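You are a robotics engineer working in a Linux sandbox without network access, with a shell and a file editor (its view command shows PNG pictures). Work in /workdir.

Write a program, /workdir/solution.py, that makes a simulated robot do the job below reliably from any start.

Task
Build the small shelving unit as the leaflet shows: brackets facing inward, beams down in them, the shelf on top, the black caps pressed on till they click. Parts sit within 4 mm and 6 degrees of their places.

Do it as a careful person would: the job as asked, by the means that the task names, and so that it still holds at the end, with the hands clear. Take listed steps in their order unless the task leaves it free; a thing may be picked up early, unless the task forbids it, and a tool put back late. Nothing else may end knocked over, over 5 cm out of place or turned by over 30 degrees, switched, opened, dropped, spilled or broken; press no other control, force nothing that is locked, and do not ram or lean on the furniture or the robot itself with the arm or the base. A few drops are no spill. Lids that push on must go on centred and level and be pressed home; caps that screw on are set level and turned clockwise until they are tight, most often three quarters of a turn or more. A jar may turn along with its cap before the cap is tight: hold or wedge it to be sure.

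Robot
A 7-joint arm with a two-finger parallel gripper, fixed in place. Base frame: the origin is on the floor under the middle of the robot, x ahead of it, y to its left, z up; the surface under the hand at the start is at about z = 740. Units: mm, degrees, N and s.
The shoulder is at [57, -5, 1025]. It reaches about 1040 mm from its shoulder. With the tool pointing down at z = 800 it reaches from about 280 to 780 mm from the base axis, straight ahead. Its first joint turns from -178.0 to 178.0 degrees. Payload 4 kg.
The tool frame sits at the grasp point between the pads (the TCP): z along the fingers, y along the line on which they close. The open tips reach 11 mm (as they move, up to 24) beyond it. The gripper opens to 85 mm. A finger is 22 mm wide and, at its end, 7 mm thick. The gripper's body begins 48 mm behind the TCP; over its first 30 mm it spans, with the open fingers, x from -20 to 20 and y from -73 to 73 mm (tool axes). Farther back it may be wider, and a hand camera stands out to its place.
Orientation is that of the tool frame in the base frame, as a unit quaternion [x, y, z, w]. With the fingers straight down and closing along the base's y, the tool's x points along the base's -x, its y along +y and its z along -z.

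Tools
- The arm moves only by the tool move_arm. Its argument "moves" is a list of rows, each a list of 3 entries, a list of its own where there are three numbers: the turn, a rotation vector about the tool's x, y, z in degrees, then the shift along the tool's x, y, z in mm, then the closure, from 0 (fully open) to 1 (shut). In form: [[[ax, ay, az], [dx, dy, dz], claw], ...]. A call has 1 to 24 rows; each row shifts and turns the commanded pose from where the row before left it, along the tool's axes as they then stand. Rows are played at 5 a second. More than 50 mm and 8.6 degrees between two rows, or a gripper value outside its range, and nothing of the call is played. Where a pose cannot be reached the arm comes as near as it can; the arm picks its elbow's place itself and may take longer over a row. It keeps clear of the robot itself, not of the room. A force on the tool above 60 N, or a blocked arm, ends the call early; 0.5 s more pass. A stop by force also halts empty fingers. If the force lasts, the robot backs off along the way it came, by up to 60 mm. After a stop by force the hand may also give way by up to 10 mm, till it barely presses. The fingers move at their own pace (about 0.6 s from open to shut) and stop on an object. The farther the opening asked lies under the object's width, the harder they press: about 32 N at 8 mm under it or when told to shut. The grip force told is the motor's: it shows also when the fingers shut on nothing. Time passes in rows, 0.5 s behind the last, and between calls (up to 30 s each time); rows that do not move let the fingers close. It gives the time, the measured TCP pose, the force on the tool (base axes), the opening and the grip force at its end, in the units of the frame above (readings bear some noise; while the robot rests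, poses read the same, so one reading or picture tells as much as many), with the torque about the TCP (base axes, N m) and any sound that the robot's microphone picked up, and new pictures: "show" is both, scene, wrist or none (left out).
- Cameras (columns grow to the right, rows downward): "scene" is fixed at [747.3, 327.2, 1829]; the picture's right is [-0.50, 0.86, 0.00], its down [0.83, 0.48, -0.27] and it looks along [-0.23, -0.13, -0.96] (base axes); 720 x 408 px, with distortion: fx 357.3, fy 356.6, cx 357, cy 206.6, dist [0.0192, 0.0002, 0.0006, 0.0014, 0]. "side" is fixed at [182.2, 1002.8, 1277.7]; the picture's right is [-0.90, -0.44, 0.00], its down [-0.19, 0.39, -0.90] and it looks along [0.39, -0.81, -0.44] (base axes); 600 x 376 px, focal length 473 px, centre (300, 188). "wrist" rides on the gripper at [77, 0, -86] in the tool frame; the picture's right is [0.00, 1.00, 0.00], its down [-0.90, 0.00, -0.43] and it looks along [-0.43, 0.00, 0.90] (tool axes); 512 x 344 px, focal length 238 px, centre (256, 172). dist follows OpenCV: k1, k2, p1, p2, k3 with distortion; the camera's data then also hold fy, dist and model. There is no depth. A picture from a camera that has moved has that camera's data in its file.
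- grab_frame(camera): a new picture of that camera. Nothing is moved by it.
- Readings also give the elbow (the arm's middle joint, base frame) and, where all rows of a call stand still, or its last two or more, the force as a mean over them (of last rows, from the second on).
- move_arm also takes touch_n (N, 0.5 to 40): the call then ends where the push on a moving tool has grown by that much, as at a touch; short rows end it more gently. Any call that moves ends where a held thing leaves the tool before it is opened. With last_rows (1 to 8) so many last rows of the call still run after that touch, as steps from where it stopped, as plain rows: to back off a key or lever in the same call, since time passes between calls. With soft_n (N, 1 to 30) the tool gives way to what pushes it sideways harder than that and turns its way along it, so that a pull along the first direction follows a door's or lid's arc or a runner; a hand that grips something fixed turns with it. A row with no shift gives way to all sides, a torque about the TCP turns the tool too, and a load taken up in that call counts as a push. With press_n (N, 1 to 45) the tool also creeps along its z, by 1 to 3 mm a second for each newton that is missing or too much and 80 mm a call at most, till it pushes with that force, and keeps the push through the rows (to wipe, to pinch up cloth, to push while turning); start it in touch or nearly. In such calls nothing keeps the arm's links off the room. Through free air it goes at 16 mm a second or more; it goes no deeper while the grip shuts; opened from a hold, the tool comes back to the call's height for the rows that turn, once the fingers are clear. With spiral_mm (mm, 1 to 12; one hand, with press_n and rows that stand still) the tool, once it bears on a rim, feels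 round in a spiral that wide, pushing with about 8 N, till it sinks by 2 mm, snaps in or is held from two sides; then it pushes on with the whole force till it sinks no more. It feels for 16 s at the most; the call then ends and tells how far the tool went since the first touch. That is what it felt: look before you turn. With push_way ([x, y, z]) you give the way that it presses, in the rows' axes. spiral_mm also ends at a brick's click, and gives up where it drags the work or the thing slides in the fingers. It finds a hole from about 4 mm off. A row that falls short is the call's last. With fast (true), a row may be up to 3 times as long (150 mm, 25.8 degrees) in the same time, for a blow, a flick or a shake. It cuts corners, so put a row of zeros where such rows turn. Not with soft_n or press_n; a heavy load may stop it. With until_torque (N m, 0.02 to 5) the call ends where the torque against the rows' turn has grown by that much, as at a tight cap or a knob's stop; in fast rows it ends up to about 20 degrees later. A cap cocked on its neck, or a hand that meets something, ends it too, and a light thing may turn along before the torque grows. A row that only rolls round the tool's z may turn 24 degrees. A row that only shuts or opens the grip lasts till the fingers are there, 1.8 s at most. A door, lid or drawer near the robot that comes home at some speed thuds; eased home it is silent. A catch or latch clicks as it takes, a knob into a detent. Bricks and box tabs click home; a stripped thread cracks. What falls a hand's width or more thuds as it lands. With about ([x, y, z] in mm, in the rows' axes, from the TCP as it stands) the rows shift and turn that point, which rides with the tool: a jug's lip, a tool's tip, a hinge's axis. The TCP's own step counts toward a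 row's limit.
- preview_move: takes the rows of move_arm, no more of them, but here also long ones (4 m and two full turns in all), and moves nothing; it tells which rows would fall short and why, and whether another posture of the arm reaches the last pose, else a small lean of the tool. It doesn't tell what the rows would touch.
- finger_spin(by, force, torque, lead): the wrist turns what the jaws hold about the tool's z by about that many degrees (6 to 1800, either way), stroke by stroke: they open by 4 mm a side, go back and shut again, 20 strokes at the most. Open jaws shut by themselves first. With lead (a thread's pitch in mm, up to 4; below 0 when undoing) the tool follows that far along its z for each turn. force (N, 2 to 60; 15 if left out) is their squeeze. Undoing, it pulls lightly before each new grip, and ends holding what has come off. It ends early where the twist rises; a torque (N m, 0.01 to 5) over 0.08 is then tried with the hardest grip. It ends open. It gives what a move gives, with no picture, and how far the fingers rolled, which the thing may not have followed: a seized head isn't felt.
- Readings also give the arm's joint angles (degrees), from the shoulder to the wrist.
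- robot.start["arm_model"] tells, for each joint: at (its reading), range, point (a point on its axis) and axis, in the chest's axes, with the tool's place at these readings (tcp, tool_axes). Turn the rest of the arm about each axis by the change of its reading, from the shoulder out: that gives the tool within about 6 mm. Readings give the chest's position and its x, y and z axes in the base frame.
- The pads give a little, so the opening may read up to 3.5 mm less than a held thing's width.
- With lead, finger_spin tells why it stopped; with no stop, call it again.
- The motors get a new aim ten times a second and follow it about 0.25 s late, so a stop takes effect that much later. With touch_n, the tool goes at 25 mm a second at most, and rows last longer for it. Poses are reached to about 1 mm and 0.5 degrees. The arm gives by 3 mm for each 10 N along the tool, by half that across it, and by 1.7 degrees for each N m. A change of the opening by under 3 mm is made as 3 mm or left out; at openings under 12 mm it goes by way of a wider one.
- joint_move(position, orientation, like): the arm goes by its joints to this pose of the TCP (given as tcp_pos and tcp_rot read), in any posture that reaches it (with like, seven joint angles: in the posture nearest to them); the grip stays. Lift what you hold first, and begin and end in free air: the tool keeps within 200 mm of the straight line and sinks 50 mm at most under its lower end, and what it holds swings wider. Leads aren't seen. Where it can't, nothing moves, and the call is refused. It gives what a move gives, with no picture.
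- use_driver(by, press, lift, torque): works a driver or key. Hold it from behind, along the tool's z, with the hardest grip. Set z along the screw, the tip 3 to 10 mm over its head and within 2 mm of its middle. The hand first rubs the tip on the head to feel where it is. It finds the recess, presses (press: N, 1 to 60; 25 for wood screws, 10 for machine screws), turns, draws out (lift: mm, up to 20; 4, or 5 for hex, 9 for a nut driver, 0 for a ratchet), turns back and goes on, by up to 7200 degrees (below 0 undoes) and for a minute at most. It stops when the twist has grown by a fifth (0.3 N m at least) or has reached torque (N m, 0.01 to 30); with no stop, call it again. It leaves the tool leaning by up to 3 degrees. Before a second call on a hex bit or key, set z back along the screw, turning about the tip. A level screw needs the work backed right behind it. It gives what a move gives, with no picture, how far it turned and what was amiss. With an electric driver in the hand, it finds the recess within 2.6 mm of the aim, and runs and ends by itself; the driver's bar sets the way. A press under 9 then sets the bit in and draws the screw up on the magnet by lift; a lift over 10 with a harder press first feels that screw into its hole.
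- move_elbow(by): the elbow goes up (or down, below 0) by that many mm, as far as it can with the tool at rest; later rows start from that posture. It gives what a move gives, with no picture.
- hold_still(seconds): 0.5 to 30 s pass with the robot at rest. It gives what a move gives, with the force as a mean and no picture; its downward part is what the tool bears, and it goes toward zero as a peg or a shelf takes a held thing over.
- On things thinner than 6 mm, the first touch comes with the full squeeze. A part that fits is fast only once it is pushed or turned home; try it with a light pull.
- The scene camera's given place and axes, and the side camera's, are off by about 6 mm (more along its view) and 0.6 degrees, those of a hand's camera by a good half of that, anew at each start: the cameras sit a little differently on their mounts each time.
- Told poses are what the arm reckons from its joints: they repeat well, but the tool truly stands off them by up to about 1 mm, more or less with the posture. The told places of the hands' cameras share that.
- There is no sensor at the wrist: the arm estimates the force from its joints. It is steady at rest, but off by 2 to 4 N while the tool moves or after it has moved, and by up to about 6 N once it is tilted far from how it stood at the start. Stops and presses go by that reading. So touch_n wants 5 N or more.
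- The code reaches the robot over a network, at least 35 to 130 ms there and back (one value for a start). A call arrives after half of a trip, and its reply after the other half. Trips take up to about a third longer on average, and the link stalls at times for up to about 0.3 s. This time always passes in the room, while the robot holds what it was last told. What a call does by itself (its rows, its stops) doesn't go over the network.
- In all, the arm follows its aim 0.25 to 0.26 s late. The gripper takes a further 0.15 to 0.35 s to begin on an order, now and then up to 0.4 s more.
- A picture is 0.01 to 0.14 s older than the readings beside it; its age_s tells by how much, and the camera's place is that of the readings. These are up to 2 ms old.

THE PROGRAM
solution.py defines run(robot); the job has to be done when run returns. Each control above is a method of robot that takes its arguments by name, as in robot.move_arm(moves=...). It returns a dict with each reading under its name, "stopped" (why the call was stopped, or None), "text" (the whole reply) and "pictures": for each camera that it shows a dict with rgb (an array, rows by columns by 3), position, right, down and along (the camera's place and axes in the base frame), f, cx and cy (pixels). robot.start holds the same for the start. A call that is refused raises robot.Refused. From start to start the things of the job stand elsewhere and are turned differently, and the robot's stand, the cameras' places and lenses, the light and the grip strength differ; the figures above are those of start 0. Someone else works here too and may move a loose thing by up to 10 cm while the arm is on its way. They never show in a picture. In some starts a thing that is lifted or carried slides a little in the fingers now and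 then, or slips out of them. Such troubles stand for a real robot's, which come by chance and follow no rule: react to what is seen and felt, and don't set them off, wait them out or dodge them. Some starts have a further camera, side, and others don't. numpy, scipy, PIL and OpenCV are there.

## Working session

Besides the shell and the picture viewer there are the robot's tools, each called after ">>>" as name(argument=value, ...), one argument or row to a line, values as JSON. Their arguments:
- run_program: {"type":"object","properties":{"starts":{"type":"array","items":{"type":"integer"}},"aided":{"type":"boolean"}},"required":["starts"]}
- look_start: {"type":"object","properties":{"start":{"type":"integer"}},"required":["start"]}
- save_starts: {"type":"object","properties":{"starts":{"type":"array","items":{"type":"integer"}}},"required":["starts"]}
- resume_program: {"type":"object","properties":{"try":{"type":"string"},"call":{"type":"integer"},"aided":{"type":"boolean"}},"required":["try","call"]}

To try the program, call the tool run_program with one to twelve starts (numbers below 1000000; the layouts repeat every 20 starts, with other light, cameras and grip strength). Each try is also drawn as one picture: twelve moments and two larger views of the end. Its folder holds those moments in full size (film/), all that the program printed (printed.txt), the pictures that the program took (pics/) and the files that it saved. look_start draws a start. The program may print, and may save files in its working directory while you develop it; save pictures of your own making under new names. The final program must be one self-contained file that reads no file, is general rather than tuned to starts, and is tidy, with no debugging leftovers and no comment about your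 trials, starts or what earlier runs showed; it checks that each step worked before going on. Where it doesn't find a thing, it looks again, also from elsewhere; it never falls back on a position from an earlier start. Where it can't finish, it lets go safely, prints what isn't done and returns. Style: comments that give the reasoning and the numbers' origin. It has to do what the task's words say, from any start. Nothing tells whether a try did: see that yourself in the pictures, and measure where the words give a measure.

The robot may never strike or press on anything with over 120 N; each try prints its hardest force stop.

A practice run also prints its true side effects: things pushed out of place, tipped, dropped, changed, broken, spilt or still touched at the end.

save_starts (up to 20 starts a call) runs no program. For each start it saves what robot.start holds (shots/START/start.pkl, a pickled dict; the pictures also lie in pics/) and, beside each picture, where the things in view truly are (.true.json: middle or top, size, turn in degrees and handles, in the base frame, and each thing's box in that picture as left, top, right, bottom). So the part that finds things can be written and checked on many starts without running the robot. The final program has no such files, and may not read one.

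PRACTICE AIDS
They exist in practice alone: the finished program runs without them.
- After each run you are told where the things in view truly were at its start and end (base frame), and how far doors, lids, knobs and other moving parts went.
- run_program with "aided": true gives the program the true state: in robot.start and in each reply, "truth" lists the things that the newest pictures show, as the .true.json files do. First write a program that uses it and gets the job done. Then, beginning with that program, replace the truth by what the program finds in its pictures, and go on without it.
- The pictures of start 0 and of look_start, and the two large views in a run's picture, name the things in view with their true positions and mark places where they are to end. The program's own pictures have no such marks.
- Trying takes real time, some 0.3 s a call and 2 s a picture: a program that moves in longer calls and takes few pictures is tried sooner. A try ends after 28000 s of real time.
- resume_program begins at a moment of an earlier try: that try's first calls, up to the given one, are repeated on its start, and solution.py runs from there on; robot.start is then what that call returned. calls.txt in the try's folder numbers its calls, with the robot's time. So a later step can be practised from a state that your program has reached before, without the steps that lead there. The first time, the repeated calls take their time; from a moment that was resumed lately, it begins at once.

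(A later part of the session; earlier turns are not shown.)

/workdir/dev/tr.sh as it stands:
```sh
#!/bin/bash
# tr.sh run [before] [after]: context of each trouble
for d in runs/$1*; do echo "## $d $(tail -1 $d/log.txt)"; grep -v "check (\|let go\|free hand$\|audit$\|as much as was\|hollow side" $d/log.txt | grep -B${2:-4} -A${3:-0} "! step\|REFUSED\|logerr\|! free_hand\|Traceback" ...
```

>>> run_program(
  starts=[33,34,38,39,42,43,49,51],
  aided=true,
)

```text
start 33: the program ran to its end; ended at 1101 s after 610 calls; force stops 0; side effects: none; picture: runs/022_start33/film.png
truly, at the start (base frame, mm): shelving post middle [614.0, -135.0, 829.0], turned -90.0 degrees; shelving post middle [614.0, -191.0, 829.0], turned -90.0 degrees; shelving post middle [614.0, -247.0, 829.0], turned -90.0 degrees; shelving post middle [614.0, -303.0, 829.0], turned -90.0 degrees; long beam middle [538.0, -215.0, 760.0], turned -90.0 degrees; long beam middle [491.0, -215.0, 760.0], turned -90.0 degrees; short beam middle [445.0, -215.0, 760.0], turned -90.0 degrees; short beam middle [396.0, -113.0, 760.0], turned 33.0 degrees; steel shelf middle [563.0, 330.0, 776.0], turned -90.0 degrees; post cap middle [426.0, 319.0, 757.0], turned -177.0 degrees; post cap middle [471.0, 470.0, 753.0], turned 174.0 degrees; post cap middle [395.0, 169.0, 757.0], turned 43.0 degrees; post cap middle [383.0, 399.0, 757.0], turned -66.0 degrees
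truly, at the end (base frame, mm): shelving post middle [569.0, 164.0, 837.0], turned -180.0 degrees; shelving post middle [456.0, 165.0, 837.0], turned -90.0 degrees; shelving post middle [570.0, -44.0, 837.0], turned 90.0 degrees; shelving post middle [456.0, -44.0, 837.0], turned 0.0 degrees; long beam middle [451.0, 60.0, 872.0], turned -90.0 degrees; long beam middle [575.0, 60.0, 872.0], turned -90.0 degrees; short beam middle [513.0, -50.0, 872.0], turned 180.0 degrees; short beam middle [513.0, 170.0, 872.0], turned 0.0 degrees; steel shelf middle [513.0, 60.0, 896.0], turned 90.0 degrees; post cap middle [451.0, 170.0, 917.0], turned -90.0 degrees; post cap middle [451.0, -50.0, 917.0], turned -90.0 degrees; post cap middle [575.0, 170.0, 917.0], turned 180.0 degrees; post cap middle [575.0, -50.0, 917.0], turned 180.0 degrees; shelving base middle [513.0, 60.0, 766.0], turned -90.0 degrees; shelving kit board middle [513.0, 60.0, 751.0], turned -90.0 degrees
truly, parts that move: gift box right side turns from 90 (shut) to 0 (open) degrees: 0 at the start, 0 to 0 on the way, 0 at the end; gift box right lid wing turns from 90 (shut) to 0 (open) degrees: 0 at the start, 0 to 0 on the way, 0 at the end; gift box right back ear turns from 90 (shut) to 0 (open) degrees: 0 at the start, 0 to 0 on the way, 0 at the end; gift box right front ear turns from 90 (shut) to 0 (open) degrees: -0 at the start, -0 to -0 on the way, -0 at the end
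The unit is built.

start 34: the program ran to its end; ended at 1552 s after 881 calls; force stops 0; side effects: none; picture: runs/022_start34/film.png
truly, at the start (base frame, mm): shelving post middle [713.0, -36.0, 829.0], turned -90.0 degrees; shelving post middle [713.0, -92.0, 829.0], turned -90.0 degrees; shelving post middle [713.0, -148.0, 829.0], turned -90.0 degrees; shelving post middle [713.0, -204.0, 829.0], turned -90.0 degrees; long beam middle [661.0, -147.0, 760.0], turned -87.0 degrees; long beam middle [591.0, -115.0, 760.0], turned -90.0 degrees; short beam middle [526.0, -31.0, 760.0], turned 90.0 degrees; short beam middle [502.0, -206.0, 760.0], turned 73.0 degrees; steel shelf middle [663.0, 430.0, 776.0], turned -90.0 degrees; post cap middle [549.0, 494.0, 757.0], turned 88.0 degrees; post cap middle [659.0, 595.0, 748.0], turned -20.0 degrees; post cap middle [517.0, 374.0, 757.0], turned 20.0 degrees; post cap middle [464.0, 364.0, 754.0], turned -39.0 degrees; shelving base middle [613.0, 160.0, 766.0], turned -90.0 degrees
truly, at the end (base frame, mm): shelving post middle [669.0, 264.0, 837.0], turned -180.0 degrees; shelving post middle [556.0, 265.0, 837.0], turned -90.0 degrees; shelving post middle [670.0, 56.0, 837.0], turned 90.0 degrees; shelving post middle [557.0, 56.0, 837.0], turned 0.0 degrees; long beam middle [551.0, 160.0, 872.0], turned -90.0 degrees; long beam middle [675.0, 160.0, 872.0], turned -90.0 degrees; short beam middle [612.0, 270.0, 872.0], turned 180.0 degrees; short beam middle [613.0, 50.0, 872.0], turned 0.0 degrees; steel shelf middle [613.0, 161.0, 896.0], turned -90.0 degrees; post cap middle [675.0, 270.0, 917.0], turned 90.0 degrees; post cap middle [551.0, 50.0, 917.0], turned -180.0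 degrees; post cap middle [551.0, 270.0, 917.0], turned 0.0 degrees; post cap middle [675.0, 51.0, 917.0], turned 0.0 degrees; shelving base middle [613.0, 160.0, 766.0], turned -90.0 degrees; shelving kit board middle [613.0, 160.0, 751.0], turned -90.0 degrees
Trying anew: stopped in row 3: the held thing left the tool.
Trying anew: stopped in row 4: the held thing left the tool.
Trying anew: stopped in row 8: the held thing left the tool.
The unit is built.

start 38: the program ran to its end; ended at 1225 s after 701 calls; force stops 0; side effects: none; picture: runs/022_start38/film.png
truly, at the start (base frame, mm): shelving post middle [714.0, -85.0, 829.0], turned -90.0 degrees; shelving post middle [714.0, -141.0, 829.0], turned -90.0 degrees; shelving post middle [714.0, -197.0, 829.0], turned -90.0 degrees; shelving post middle [714.0, -253.0, 829.0], turned -90.0 degrees; long beam middle [638.0, -165.0, 760.0], turned -90.0 degrees; long beam middle [591.0, -165.0, 760.0], turned -90.0 degrees; short beam middle [512.0, -260.0, 760.0], turned 141.0 degrees; short beam middle [464.0, 45.0, 759.0], turned 28.0 degrees; steel shelf middle [663.0, 380.0, 776.0], turned -90.0 degrees; post cap middle [588.0, 545.0, 748.0], turned -114.0 degrees; post cap middle [508.0, 538.0, 748.0], turned -10.0 degrees; post cap middle [545.0, 348.0, 757.0], turned 92.0 degrees; post cap middle [462.0, 361.0, 753.0], turned -88.0 degrees; shelving base middle [613.0, 110.0, 766.0], turned -90.0 degrees; shelving kit board middle [613.0, 110.0, 751.0], turned -90.0 degrees
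truly, at the end (base frame, mm): shelving post middle [669.0, 215.0, 837.0], turned -180.0 degrees; shelving post middle [556.0, 215.0, 837.0], turned -90.0 degrees; shelving post middle [670.0, 6.0, 837.0], turned 90.0 degrees; shelving post middle [557.0, 5.0, 837.0], turned 0.0 degrees; long beam middle [551.0, 111.0, 872.0], turned -90.0 degrees; long beam middle [675.0, 110.0, 872.0], turned -90.0 degrees; short beam middle [613.0, 0.0, 872.0], turned -180.0 degrees; short beam middle [613.0, 221.0, 872.0], turned 0.0 degrees; steel shelf middle [613.0, 110.0, 896.0], turned -90.0 degrees; post cap middle [675.0, 0.0, 917.0], turned -90.0 degrees; post cap middle [551.0, 0.0, 917.0], turned -180.0 degrees; post cap middle [675.0, 220.0, 917.0], turned 0.0 degrees; post cap middle [551.0, 220.0, 917.0], turned 0.0 degrees; shelving base middle [613.0, 110.0, 766.0], turned -90.0 degrees; shelving kit board middle [613.0, 110.0, 751.0], turned -90.0 degrees
truly, parts that move: gift box right side turns from 90 (shut) to 0 (open) degrees: 0 at the start, 0 to 0 on the way, 0 at the end; gift box right lid wing turns from 90 (shut) to 0 (open) degrees: 0 at the start, 0 to 0 on the way, 0 at the end; gift box lid turns from 90 (shut) to 0 (open) degrees: 0 at the start, 0 to 0 on the way, 0 at the end; gift box lid flap turns from 90 (shut) to 0 (open) degrees: 0 at the start, 0 to 0 on the way, 0 at the end; gift box right front ear turns from 90 (shut) to 0 (open) degrees: -0 at the start, -0 to -0 on the way, -0 at the end; gift box right back ear turns from 90 (shut) to 0 (open) degrees: 0 at the start, 0 to 0 on the way, 0 at the end
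Trying anew: the held thing left the tool.
The unit is built.

start 39: the program ran to its end; ended at 1330 s after 787 calls; force stops 0; side effects: none; picture: runs/022_start39/film.png
truly, at the start (base frame, mm): shelving post middle [614.0, -235.0, 829.0], turned -90.0 degrees; shelving post middle [614.0, -291.0, 829.0], turned -90.0 degrees; shelving post middle [614.0, -347.0, 829.0], turned -90.0 degrees; shelving post middle [614.0, -403.0, 829.0], turned -90.0 degrees; long beam middle [538.0, -315.0, 760.0], turned -90.0 degrees; long beam middle [491.0, -315.0, 760.0], turned -90.0 degrees; short beam middle [421.0, -422.0, 760.0], turned -22.0 degrees; short beam middle [363.0, -275.0, 758.0], turned -120.0 degrees; steel shelf middle [563.0, 230.0, 776.0], turned -90.0 degrees; post cap middle [430.0, 393.0, 748.0], turned 71.0 degrees; post cap middle [431.0, 295.0, 757.0], turned -81.0 degrees; post cap middle [386.0, 180.0, 757.0], turned -177.0 degrees; post cap middle [382.0, -47.0, 757.0], turned -56.0 degrees; shelving base middle [513.0, -40.0, 766.0], turned -90.0 degrees; shelving kit board middle [513.0, -40.0, 751.0], turned -90.0 degrees
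truly, at the end (base frame, mm): shelving post middle [570.0, 65.0, 837.0], turned -180.0 degrees; shelving post middle [456.0, 65.0, 837.0], turned -90.0 degrees; shelving post middle [569.0, -144.0, 837.0], turned 90.0 degrees; shelving post middle [457.0, -145.0, 837.0], turned 0.0 degrees; long beam middle [575.0, -40.0, 872.0], turned -90.0 degrees; long beam middle [451.0, -40.0, 872.0], turned -90.0 degrees; short beam middle [513.0, -150.0, 872.0], turned -180.0 degrees; short beam middle [513.0, 70.0, 872.0], turned 180.0 degrees; steel shelf middle [513.0, -40.0, 896.0], turned -90.0 degrees; post cap middle [451.0, -150.0, 917.0], turned 90.0 degrees; post cap middle [575.0, -150.0, 917.0], turned -90.0 degrees; post cap middle [451.0, 70.0, 917.0], turned 90.0 degrees; post cap middle [575.0, 70.0, 917.0], turned 90.0 degrees; shelving base middle [513.0, -40.0, 766.0], turned -90.0 degrees; shelving kit board middle [513.0, -40.0, 751.0], turned -90.0 degrees
Trying anew: the shelf does not go in.
Trying anew: stopped in row 10: the held thing left the tool.
Trying anew: the cap has moved.
A cap is not in its place.
Not done: 1 x cap

start 42: the program ran to its end; ended at 1130 s after 665 calls; force stops 0; side effects: none; picture: runs/022_start42/film.png
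truly, at the start (base frame, mm): shelving post middle [514.0, -136.0, 829.0], turned -90.0 degrees; shelving post middle [514.0, -192.0, 829.0], turned -90.0 degrees; shelving post middle [514.0, -248.0, 829.0], turned -90.0 degrees; shelving post middle [514.0, -304.0, 829.0], turned -90.0 degrees; long beam middle [438.0, -215.0, 760.0], turned -90.0 degrees; long beam middle [391.0, -215.0, 760.0], turned -90.0 degrees; short beam middle [314.0, -328.0, 760.0], turned 144.0 degrees; short beam middle [547.0, -44.0, 760.0], turned -123.0 degrees; steel shelf middle [463.0, 330.0, 776.0], turned -90.0 degrees; post cap middle [302.0, 473.0, 753.0], turned 30.0 degrees; post cap middle [305.0, 396.0, 757.0], turned 179.0 degrees; post cap middle [317.0, 243.0, 757.0], turned 96.0 degrees; post cap middle [261.0, 261.0, 753.0], turned 45.0 degrees; shelving base middle [413.0, 60.0, 766.0], turned -90.0 degrees; shelving kit board middle [413.0, 60.0, 751.0], turned -90.0 degrees
truly, at the end (base frame, mm): shelving post middle [470.0, 164.0, 837.0], turned -180.0 degrees; shelving post middle [357.0, 165.0, 837.0], turned -90.0 degrees; shelving post middle [470.0, -45.0, 837.0], turned 90.0 degrees; shelving post middle [357.0, -45.0, 837.0], turned 0.0 degrees; long beam middle [352.0, 60.0, 872.0], turned -90.0 degrees; long beam middle [475.0, 60.0, 872.0], turned -90.0 degrees; short beam middle [413.0, -50.0, 872.0], turned 0.0 degrees; short beam middle [413.0, 170.0, 872.0], turned 0.0 degrees; steel shelf middle [414.0, 59.0, 896.0], turned 90.0 degrees; post cap middle [306.0, 248.0, 761.0], turned 63.0 degrees; post cap middle [475.0, -50.0, 917.0], turned -90.0 degrees; post cap middle [475.0, 170.0, 917.0], turned -90.0 degrees; post cap middle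 [351.0, 170.0, 917.0], turned -90.0 degrees; shelving base middle [413.0, 60.0, 766.0], turned -90.0 degrees; shelving kit board middle [413.0, 60.0, 751.0], turned -90.0 degrees
Trying anew: stopped in row 13: the held thing left the tool.
Trying anew: the arm fell short.
Trying anew: the arm fell short.
Trying anew: the arm fell short.
Trying anew: the arm fell short.
Trying anew: the arm fell short.
Trying anew: the arm fell short.
Trying anew: the arm fell short.
Trying anew: the arm fell short.
Trying anew: the arm fell short.
Trying anew: the arm fell short.
Trying anew: the arm fell short.
Stopped: the arm fell short.
Stopped: the arm fell short.
Not done: 1 x cap

start 43: the program ran to its end; ended at 1275 s after 711 calls; force stops 0; side effects: none; picture: runs/022_start43/film.png
truly, at the start (base frame, mm): shelving post middle [614.0, -135.0, 829.0], turned -90.0 degrees; shelving post middle [614.0, -191.0, 829.0], turned -90.0 degrees; shelving post middle [614.0, -247.0, 829.0], turned -90.0 degrees; shelving post middle [614.0, -303.0, 829.0], turned -90.0 degrees; long beam middle [538.0, -215.0, 760.0], turned -90.0 degrees; long beam middle [491.0, -215.0, 760.0], turned -90.0 degrees; short beam middle [406.0, -228.0, 760.0], turned -169.0 degrees; short beam middle [358.0, -9.0, 746.0], turned 91.0 degrees; steel shelf middle [563.0, 330.0, 776.0], turned -90.0 degrees; post cap middle [574.0, 489.0, 748.0], turned -51.0 degrees; post cap middle [460.0, 412.0, 757.0], turned 71.0 degrees; post cap middle [404.0, 223.0, 757.0], turned 95.0 degrees; post cap middle [641.0, 169.0, 757.0], turned 70.0 degrees; shelving base middle [513.0, 60.0, 766.0], turned -90.0 degrees; shelving kit board middle [513.0, 60.0, 751.0], turned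 -90.0 degrees
truly, at the end (base frame, mm): shelving post middle [570.0, 165.0, 837.0], turned -180.0 degrees; shelving post middle [457.0, 165.0, 837.0], turned -90.0 degrees; shelving post middle [570.0, -44.0, 837.0], turned 90.0 degrees; shelving post middle [456.0, -44.0, 837.0], turned 0.0 degrees; long beam middle [451.0, 60.0, 872.0], turned -90.0 degrees; long beam middle [575.0, 60.0, 872.0], turned -90.0 degrees; short beam middle [513.0, -50.0, 872.0], turned -180.0 degrees; short beam middle [513.0, 170.0, 872.0], turned 0.0 degrees; steel shelf middle [513.0, 60.0, 896.0], turned 90.0 degrees; post cap middle [575.0, -50.0, 917.0], turned 0.0 degrees; post cap middle [451.0, 170.0, 917.0], turned 0.0 degrees; post cap middle [575.0, 170.0, 917.0], turned 0.0 degrees; post cap middle [451.0, -50.0, 917.0], turned -180.0 degrees; shelving base middle [513.0, 60.0, 766.0], turned -90.0 degrees; shelving kit board middle [513.0, 60.0, 751.0], turned -90.0 degrees
truly, parts that move: gift box right side turns from 90 (shut) to 0 (open) degrees: 0 at the start, 0 to 0 on the way, 0 at the end; gift box right front ear turns from 90 (shut) to 0 (open) degrees: -0 at the start, -0 to -0 on the way, -0 at the end; gift box right back ear turns from 90 (shut) to 0 (open) degrees: 0 at the start, 0 to 0 on the way, 0 at the end
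The unit is built.

start 49: the program ran to its end; ended at 1156 s after 646 calls; force stops 0; side effects: none; picture: runs/022_start49/film.png
truly, at the start (base frame, mm): shelving post middle [564.0, -85.0, 829.0], turned -90.0 degrees; shelving post middle [564.0, -141.0, 829.0], turned -90.0 degrees; shelving post middle [564.0, -197.0, 829.0], turned -90.0 degrees; shelving post middle [564.0, -253.0, 829.0], turned -90.0 degrees; long beam middle [488.0, -165.0, 760.0], turned -90.0 degrees; long beam middle [309.0, -85.0, 746.0], turned 91.0 degrees; short beam middle [588.0, 3.0, 760.0], turned -105.0 degrees; short beam middle [326.0, -252.0, 760.0], turned 127.0 degrees; steel shelf middle [513.0, 380.0, 776.0], turned -90.0 degrees; post cap middle [476.0, 545.0, 748.0], turned 4.0 degrees; post cap middle [346.0, 356.0, 757.0], turned 135.0 degrees; post cap middle [387.0, 300.0, 757.0], turned 13.0 degrees; post cap middle [578.0, 239.0, 757.0], turned -96.0 degrees; shelving base middle [463.0, 110.0, 766.0], turned -90.0 degrees; shelving kit board middle [463.0, 110.0, 751.0], turned -90.0 degrees; shelving leaflet middle [764.0, 373.0, 873.0], turned -86.0 degrees
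truly, at the end (base frame, mm): shelving post middle [520.0, 214.0, 837.0], turned 180.0 degrees; shelving post middle [406.0, 215.0, 837.0], turned -90.0 degrees; shelving post middle [519.0, 6.0, 837.0], turned 90.0 degrees; shelving post middle [406.0, 5.0, 837.0], turned 0.0 degrees; long beam middle [525.0, 110.0, 872.0], turned -90.0 degrees; long beam middle [401.0, 111.0, 872.0], turned -90.0 degrees; short beam middle [463.0, 220.0, 872.0], turned 0.0 degrees; short beam middle [463.0, 0.0, 872.0], turned -180.0 degrees; steel shelf middle [462.0, 110.0, 896.0], turned 90.0 degrees; post cap middle [401.0, 0.0, 917.0], turned 0.0 degrees; post cap middle [525.0, 1.0, 917.0], turned 0.0 degrees; post cap middle [401.0, 220.0, 917.0], turned 0.0 degrees; post cap middle [525.0, 220.0, 917.0], turned 90.0 degrees; shelving base middle [463.0, 110.0, 766.0], turned -90.0 degrees; shelving kit board middle [463.0, 110.0, 751.0], turned -90.0 degrees
Trying anew: no free way.
The unit is built.

start 51: the program ran to its end; ended at 1270 s after 734 calls; force stops 0; side effects: none; picture: runs/022_start51/film.png
truly, at the start (base frame, mm): shelving post middle [714.0, -35.0, 829.0], turned -90.0 degrees; shelving post middle [714.0, -91.0, 829.0], turned -90.0 degrees; shelving post middle [714.0, -147.0, 829.0], turned -90.0 degrees; shelving post middle [714.0, -203.0, 829.0], turned -90.0 degrees; long beam middle [638.0, -115.0, 760.0], turned -90.0 degrees; long beam middle [665.0, -131.0, 760.0], turned -91.0 degrees; short beam middle [568.0, -41.0, 760.0], turned -150.0 degrees; short beam middle [509.0, -209.0, 760.0], turned -17.0 degrees; steel shelf middle [663.0, 430.0, 776.0], turned -90.0 degrees; post cap middle [510.0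, 596.0, 748.0], turned 91.0 degrees; post cap middle [528.0, 506.0, 757.0], turned 126.0 degrees; post cap middle [476.0, 237.0, 757.0], turned -84.0 degrees; post cap middle [440.0, 187.0, 748.0], turned 164.0 degrees; shelving base middle [613.0, 160.0, 766.0], turned -90.0 degrees; shelving kit board middle [613.0, 160.0, 751.0], turned -90.0 degrees
truly, at the end (base frame, mm): shelving post middle [669.0, 265.0, 837.0], turned -180.0 degrees; shelving post middle [557.0, 265.0, 837.0], turned -90.0 degrees; shelving post middle [670.0, 56.0, 837.0], turned 90.0 degrees; shelving post middle [557.0, 56.0, 837.0], turned 0.0 degrees; long beam middle [551.0, 160.0, 872.0], turned 90.0 degrees; long beam middle [675.0, 160.0, 872.0], turned 90.0 degrees; short beam middle [613.0, 270.0, 872.0], turned -180.0 degrees; short beam middle [613.0, 51.0, 872.0], turned 0.0 degrees; steel shelf middle [614.0, 161.0, 896.0], turned -90.0 degrees; post cap middle [551.0, 51.0, 917.0], turned 180.0 degrees; post cap middle [675.0, 51.0, 917.0], turned 180.0 degrees; post cap middle [675.0, 270.0, 917.0], turned -90.0 degrees; post cap middle [551.0, 270.0, 917.0], turned 0.0 degrees; shelving base middle [613.0, 160.0, 766.0], turned -90.0 degrees; shelving kit board middle [613.0, 160.0, 751.0], turned -90.0 degrees
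truly, parts that move: gift box right side turns from 90 (shut) to 0 (open) degrees: 0 at the start, 0 to 0 on the way, 0 at the end; gift box right lid wing turns from 90 (shut) to 0 (open) degrees: 0 at the start, 0 to 0 on the way, 0 at the end
Trying anew: the fingers did not get hold of the long beam.
The unit is built.
```

```bash
cd /workdir; tail -n 60 runs/022_start42/log.txt | grep -v "! step\|free hand$" | sed -E 's/ +/ /g' | cut -c1-250 | head -40
```

```text
 972.5 #575 v141 held 0.85 moved [ 0. -0. 0. -0. -0. 0.] w 24.8 F [-1.1 0.2 0. ] | err [-0.5 0.3 0.6] tilt 1 yaw -120.0
 974.8 #576 v141 let go
1012.2 #592 v143 hollow side 1 (up 1.0): 0.035
1012.2 #592 v143 hollow side 1 (up 1.0): 0.014
1012.2 #592 v143 inspect cap 0.61 [-115. 360.7 8. ] x[0.5 0.86 0. ] z[-0. -0. 1.] | err [-1.1 0.3 0.5] tilt 0 yaw -120.0
1012.2 #592 v143 plan ('cap', 3) lean 0>0 c2.3 open+22/22 grip [ 0. 0. 18.] 
1026.8 #598 v144 confirm [ 0.2 -0.5 0. 0. -0. 0.9] last view [61. 75.] | err [-0.5 0.2 0.5] tilt 0 yaw -120.0
1032.5 #603 v145 held 0.76 moved [ 0.9 0.6 -0.3 0. -0.1 -0. ] w 24.8 F [-1.8 -0.5 0.1] | err [ 0. 0.5 -0.3] tilt 0 yaw -119.0
1035.7 #606 v146 held 0.77/0.83 moved [-0. -0. -0. -0. -0. -0.] w 24.8 F [-2.2 -0.4 -2.3] | err [ 0.4 0.8 -0.2] tilt 0 yaw -119.0
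1035.7 #607 v146 robot: stopped in row 13: the held thing left the tool thud F [-2.3, 0.7, 0.4] w 0.0
1039.0 #607 v146 ! follow stopped in row 13: the held thing left the tool [ 27.3 7.5 -12.6 108.8 1.4 63.6 -16.3] [320.6 210.9 994.5] t: 1039.0 tcp_pos: [320.6, 210.9, 994.5] tcp_rot: [0.978, 0.209, 0.001, -0.004] wrist_force: [-2.3, 0.7, 0.4] moment:
1039.0 #607 v146 ! go stopped in row 13: the held thing left the tool [ 27.3 7.5 -12.6 108.8 1.4 63.6 -16.3] [320.6 210.9 994.5] 
1039.7 #608 v146 audit
1099.0 #639 v155 survey [('cap', -107, 187, 13)] missing {}
1099.0 #639 v155 == cap 
1114.4 #647 v157 REFUSED joint_move it found no way there; nothing moved {'position': [129.28, 217.61, 873.3], 'like': [112.92, 55.77, -7.12, 112.98, 34.5, 87.44, 60.96], 'orientation': [-0.21, 0.77, -0.42, 0.44]} [ 97.1 54.9 8.6 94.5 20.5 88.9 -41.3
1119.0 #648 v157 REFUSED joint_move it found no way there; nothing moved {'position': [98.34, 221.95, 884.23], 'like': [127.74, 56.24, -24.12, 131.63, 49.26, 86.34, 162.59], 'orientation': [0.79, 0.06, 0.61, -0.05]} [ 96.1 61.9 -31.9 112.3 42.1 100.1
1120.8 #649 v157 ! follow the arm fell short [ 98.7 64.3 -37.3 116.5 44.7 102.6 68.2] [123.3 213.8 877.9] t: 1120.8 tcp_pos: [123.3, 213.8, 877.9] tcp_rot: [-0.444, 0.65, -0.501, 0.359] wrist_force: [-0.4, -2.4, -2.1] moment: [-0.06, -0.01, 0.33] gri
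1120.8 #649 v157 ! go the arm fell short [ 98.7 64.3 -37.3 116.5 44.7 102.6 68.2] [123.3 213.8 877.9] 
1120.8 #649 v157 ! inspect the arm fell short
1121.6 #650 v157 ! follow the arm fell short [ 98.6 64.3 -37.3 116.5 44.7 102.6 68.1] [123.3 213.9 877.8] t: 1121.6 tcp_pos: [123.3, 213.9, 877.8] tcp_rot: [-0.443, 0.651, -0.501, 0.36] wrist_force: [-0.3, -2.3, -2.1] moment: [-0.06, -0.01, 0.32] gri
1121.6 #650 v157 ! free_hand the arm fell short
1122.4 #651 v157 ! follow the arm fell short [ 98.6 64.3 -37.3 116.5 44.7 102.6 68.1] [123.3 213.9 877.9] t: 1122.4 tcp_pos: [123.3, 213.9, 877.9] tcp_rot: [-0.443, 0.651, -0.501, 0.36] wrist_force: [-0.3, -2.4, -2.1] moment: [-0.06, -0.02, 0.32] gri
1122.4 #651 v157 ! free_hand the arm fell short
1123.2 #652 v157 ! follow the arm fell short [ 98.6 64.3 -37.3 116.5 44.7 102.6 68.1] [123.3 213.9 877.9] t: 1123.2 tcp_pos: [123.3, 213.9, 877.9] tcp_rot: [-0.443, 0.651, -0.501, 0.36] wrist_force: [-0.3, -2.4, -2.1] moment: [-0.06, -0.01, 0.33] gri
1123.2 #652 v157 ! free_hand the arm fell short
1124.0 #653 v157 ! follow the arm fell short [ 98.6 64.3 -37.3 116.5 44.7 102.6 68.1] [123.3 213.9 877.9] t: 1124.0 tcp_pos: [123.3, 213.9, 877.9] tcp_rot: [-0.443, 0.651, -0.501, 0.36] wrist_force: [-0.2, -2.4, -2.1] moment: [-0.06, -0.02, 0.32] gri
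1124.0 #653 v157 ! free_hand the arm fell short
1124.9 #654 v157 ! follow the arm fell short [ 98.6 64.3 -37.3 116.5 44.7 102.6 68.1] [123.3 213.9 877.9] t: 1124.9 tcp_pos: [123.3, 213.9, 877.9] tcp_rot: [-0.443, 0.651, -0.501, 0.36] wrist_force: [-0.4, -2.4, -2.2] moment: [-0.06, -0.02, 0.32] gri
1124.9 #654 v157 ! free_hand the arm fell short
1125.7 #655 v157 ! follow the arm fell short [ 98.6 64.3 -37.3 116.5 44.7 102.6 68.1] [123.3 213.9 877.9] t: 1125.7 tcp_pos: [123.3, 213.9, 877.9] tcp_rot: [-0.443, 0.651, -0.501, 0.36] wrist_force: [-0.3, -2.2, -2.2] moment: [-0.07, -0.02, 0.3] grip
1125.7 #655 v157 ! free_hand the arm fell short
1126.5 #656 v157 ! follow the arm fell short [ 98.6 64.3 -37.3 116.5 44.7 102.6 68.1] [123.3 213.9 877.9] t: 1126.5 tcp_pos: [123.3, 213.9, 877.9] tcp_rot: [-0.443, 0.651, -0.501, 0.36] wrist_force: [-0.3, -2.3, -2.2] moment: [-0.06, -0.03, 0.31] gri
1126.5 #656 v157 ! free_hand the arm fell short
1127.2 #657 v157 ! follow the arm fell short [ 98.6 64.3 -37.3 116.5 44.7 102.6 68.1] [123.3 213.9 877.9] t: 1127.2 tcp_pos: [123.3, 213.9, 877.9] tcp_rot: [-0.443, 0.651, -0.501, 0.36] wrist_force: [-0.3, -2.3, -2.2] moment: [-0.07, -0.02, 0.31] gri
1127.2 #657 v157 ! free_hand the arm fell short
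1128.0 #658 v157 ! follow the arm fell short [ 98.6 64.3 -37.3 116.5 44.7 102.6 68.1] [123.3 213.9 877.9] t: 1128.0 tcp_pos: [123.3, 213.9, 877.9] tcp_rot: [-0.443, 0.651, -0.501, 0.36] wrist_force: [-0.2, -2.3, -2.1] moment: [-0.06, -0.02, 0.31] gri
1128.0 #658 v157 ! free_hand the arm fell short
1128.8 #659 v157 ! follow the arm fell short [ 98.6 64.3 -37.3 116.5 44.7 102.6 68.1] [123.3 213.9 877.9] t: 1128.8 tcp_pos: [123.3, 213.9, 877.9] tcp_rot: [-0.443, 0.651, -0.501, 0.36] wrist_force: [-0.4, -2.3, -2.2] moment: [-0.07, -0.03, 0.33] gri
1128.8 #659 v157 ! free_hand the arm fell short
```

```bash
cd /workdir; for r in 39 49 51; do dev/tr.sh 022_start$r 5 0 170; done
```

```text
## runs/022_start39 1329.8 #787 v195 end cpu 103
 753.8 v104 held 0.82 moved [-0.2 0.1 0 0.1 0 -0.1] w 5.9 | err [0 0 0.9] tilt 0 yaw 90.0
 753.8 v104 seat [0 0.62 0 0.7] [-0.1 0 0 -0.1] part [0.5 0.1 59]
 755.7 v105 held 0.81 moved [0.1 0.1 0 0 0 -0.1] w 5.9 | err [0.1 -0.4 1.2] tilt 0 yaw 90.0
 755.7 v105 seat [0 0.6 0 0.69] [-0.1 0 0 0] part [-0.4 -0.2 59.3]
 761.8 v106 held 0.19/0.62* moved [1.8 0.1 1.8 0 0.4 -0] w 5.9 | err [-0.7 0.7 4.6] tilt 11 yaw 90.0
 764.9 v106 ! step the shelf does not go in
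--
 859.5 v118 held 0.86 moved [1.2 -0.2 -0.5 0.2 -0.1 0.2] w 5.9 | err [-0.1 0.1 1.2] tilt 0 yaw -90.0
 862.9 v119 held 0.83 moved [-0.1 0 0 0 0 -0] w 5.9 | err [0.1 0.3 0.8] tilt 0 yaw -90.0
 862.9 v119 robot: stopped in row 10: the held thing left the tool thud w 0.0
 865.6 v119 ! follow stopped in row 10: the held thing left the tool [23.2 31.7 6.6 74.9 -3.6 73.3 127.8] [554.4 175.5 983.9] t: 865.6 tcp_pos: [554.4, 175.5, 983.9] tcp_
 865.6 v119 ! go stopped in row 10: the held thing left the tool [23.2 31.7 6.6 74.9 -3.6 73.3 127.8] [554.4 175.5 983.9] 
 865.6 v119 ! step stopped in row 10: the held thing left the tool
--
1076.0 v153 pressed 1 z 936.0
1079.4 v153 == cap 
1089.0 v155 inspect cap 0.53 [-126.6 220.1 8] x[1 0.05 0] z[0 0 1] | err [0.5 -0.5 0.7] tilt 0 yaw -177.0
1089.0 v155 plan ('cap', 1) lean 0>0 c1.7 open+22/22 grip [0 0 18] 
1094.4 v156 ! confirm the cap has moved
1094.4 v156 ! step the cap has moved
--
1283.1 v189 held 0.83 moved [0 0 0 0 0 0] w 25.0 | err [-0.2 0.4 0.9] tilt 1 yaw 90.0
1283.1 v189 press from z 936.7
1285.5 v189 robot: snap w 25.0
1287.0 v189 pressed 1 z 935.3
1328.1 v195 inspect cap 0.57 [-61.5 -109.1 167.9] x[-1 -0.02 0.07] z[0.07 0.1 0.99] | err [1.4 0.6 0.9] tilt 0 yaw 90.0
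1328.1 v195 ! step CHECK ('cap', 3) [0.1 0.12 0.01 0.02] False
## runs/022_start49 1155.8 #646 v158 end cpu 137
 471.8 v59 plan None lean 60>29 c7.6 open+22/22 grip [7.7 16.6 0] [-23 -480 91.5] x[0 0 1] z[0.5 -0.87 0]
 489.7 v60 confirm [0 0.1 -0.1 0 0 0] last view [124 129] | err [0.4 -1 0.8] tilt 90 yaw 92.0
 495.7 v61 held 0.93 moved [-0.1 -0.9 0.1 0.1 -0.1 -0] w 22.0 | err [0.1 -1.9 0.6] tilt 90 yaw 92.0
 499.0 v62 held 0.94 moved [0 0.1 0 0.1 0 -0] w 22.0 | err [-0.2 -1.8 0.3] tilt 90 yaw 92.0
 499.0 v62 ! go no free way [24.8 57.7 -20.8 134.6 63 69.7 160.6] [289.8 -78.5 803.2] 
 499.0 v62 ! step no free way
## runs/022_start51 1270.2 #734 v173 end cpu 104
 293.0 v47 held 0.63 moved [0 0 0 0 0 -0] w 17.9 | err [-0.7 -1 1.1] tilt 0 yaw 0.0
 332.9 v52 == long beam 
 342.9 v54 inspect long beam 0.76 [25.3 -275.2 11] x[0 -1 -0] z[0 0 1] | err [-0.6 -1 0.7] tilt 0 yaw -90.0
 342.9 v54 plan ('long beam', 0) lean 0>0 c4.1 open+8/22 grip [21 0 20] 
 348.6 v55 confirm [0 -0.1 0 0 0 -0.1] last view [90 145] | err [-0.7 -0.9 0.8] tilt 0 yaw -90.0
 355.4 v55 ! step the fingers did not get hold of the long beam
```

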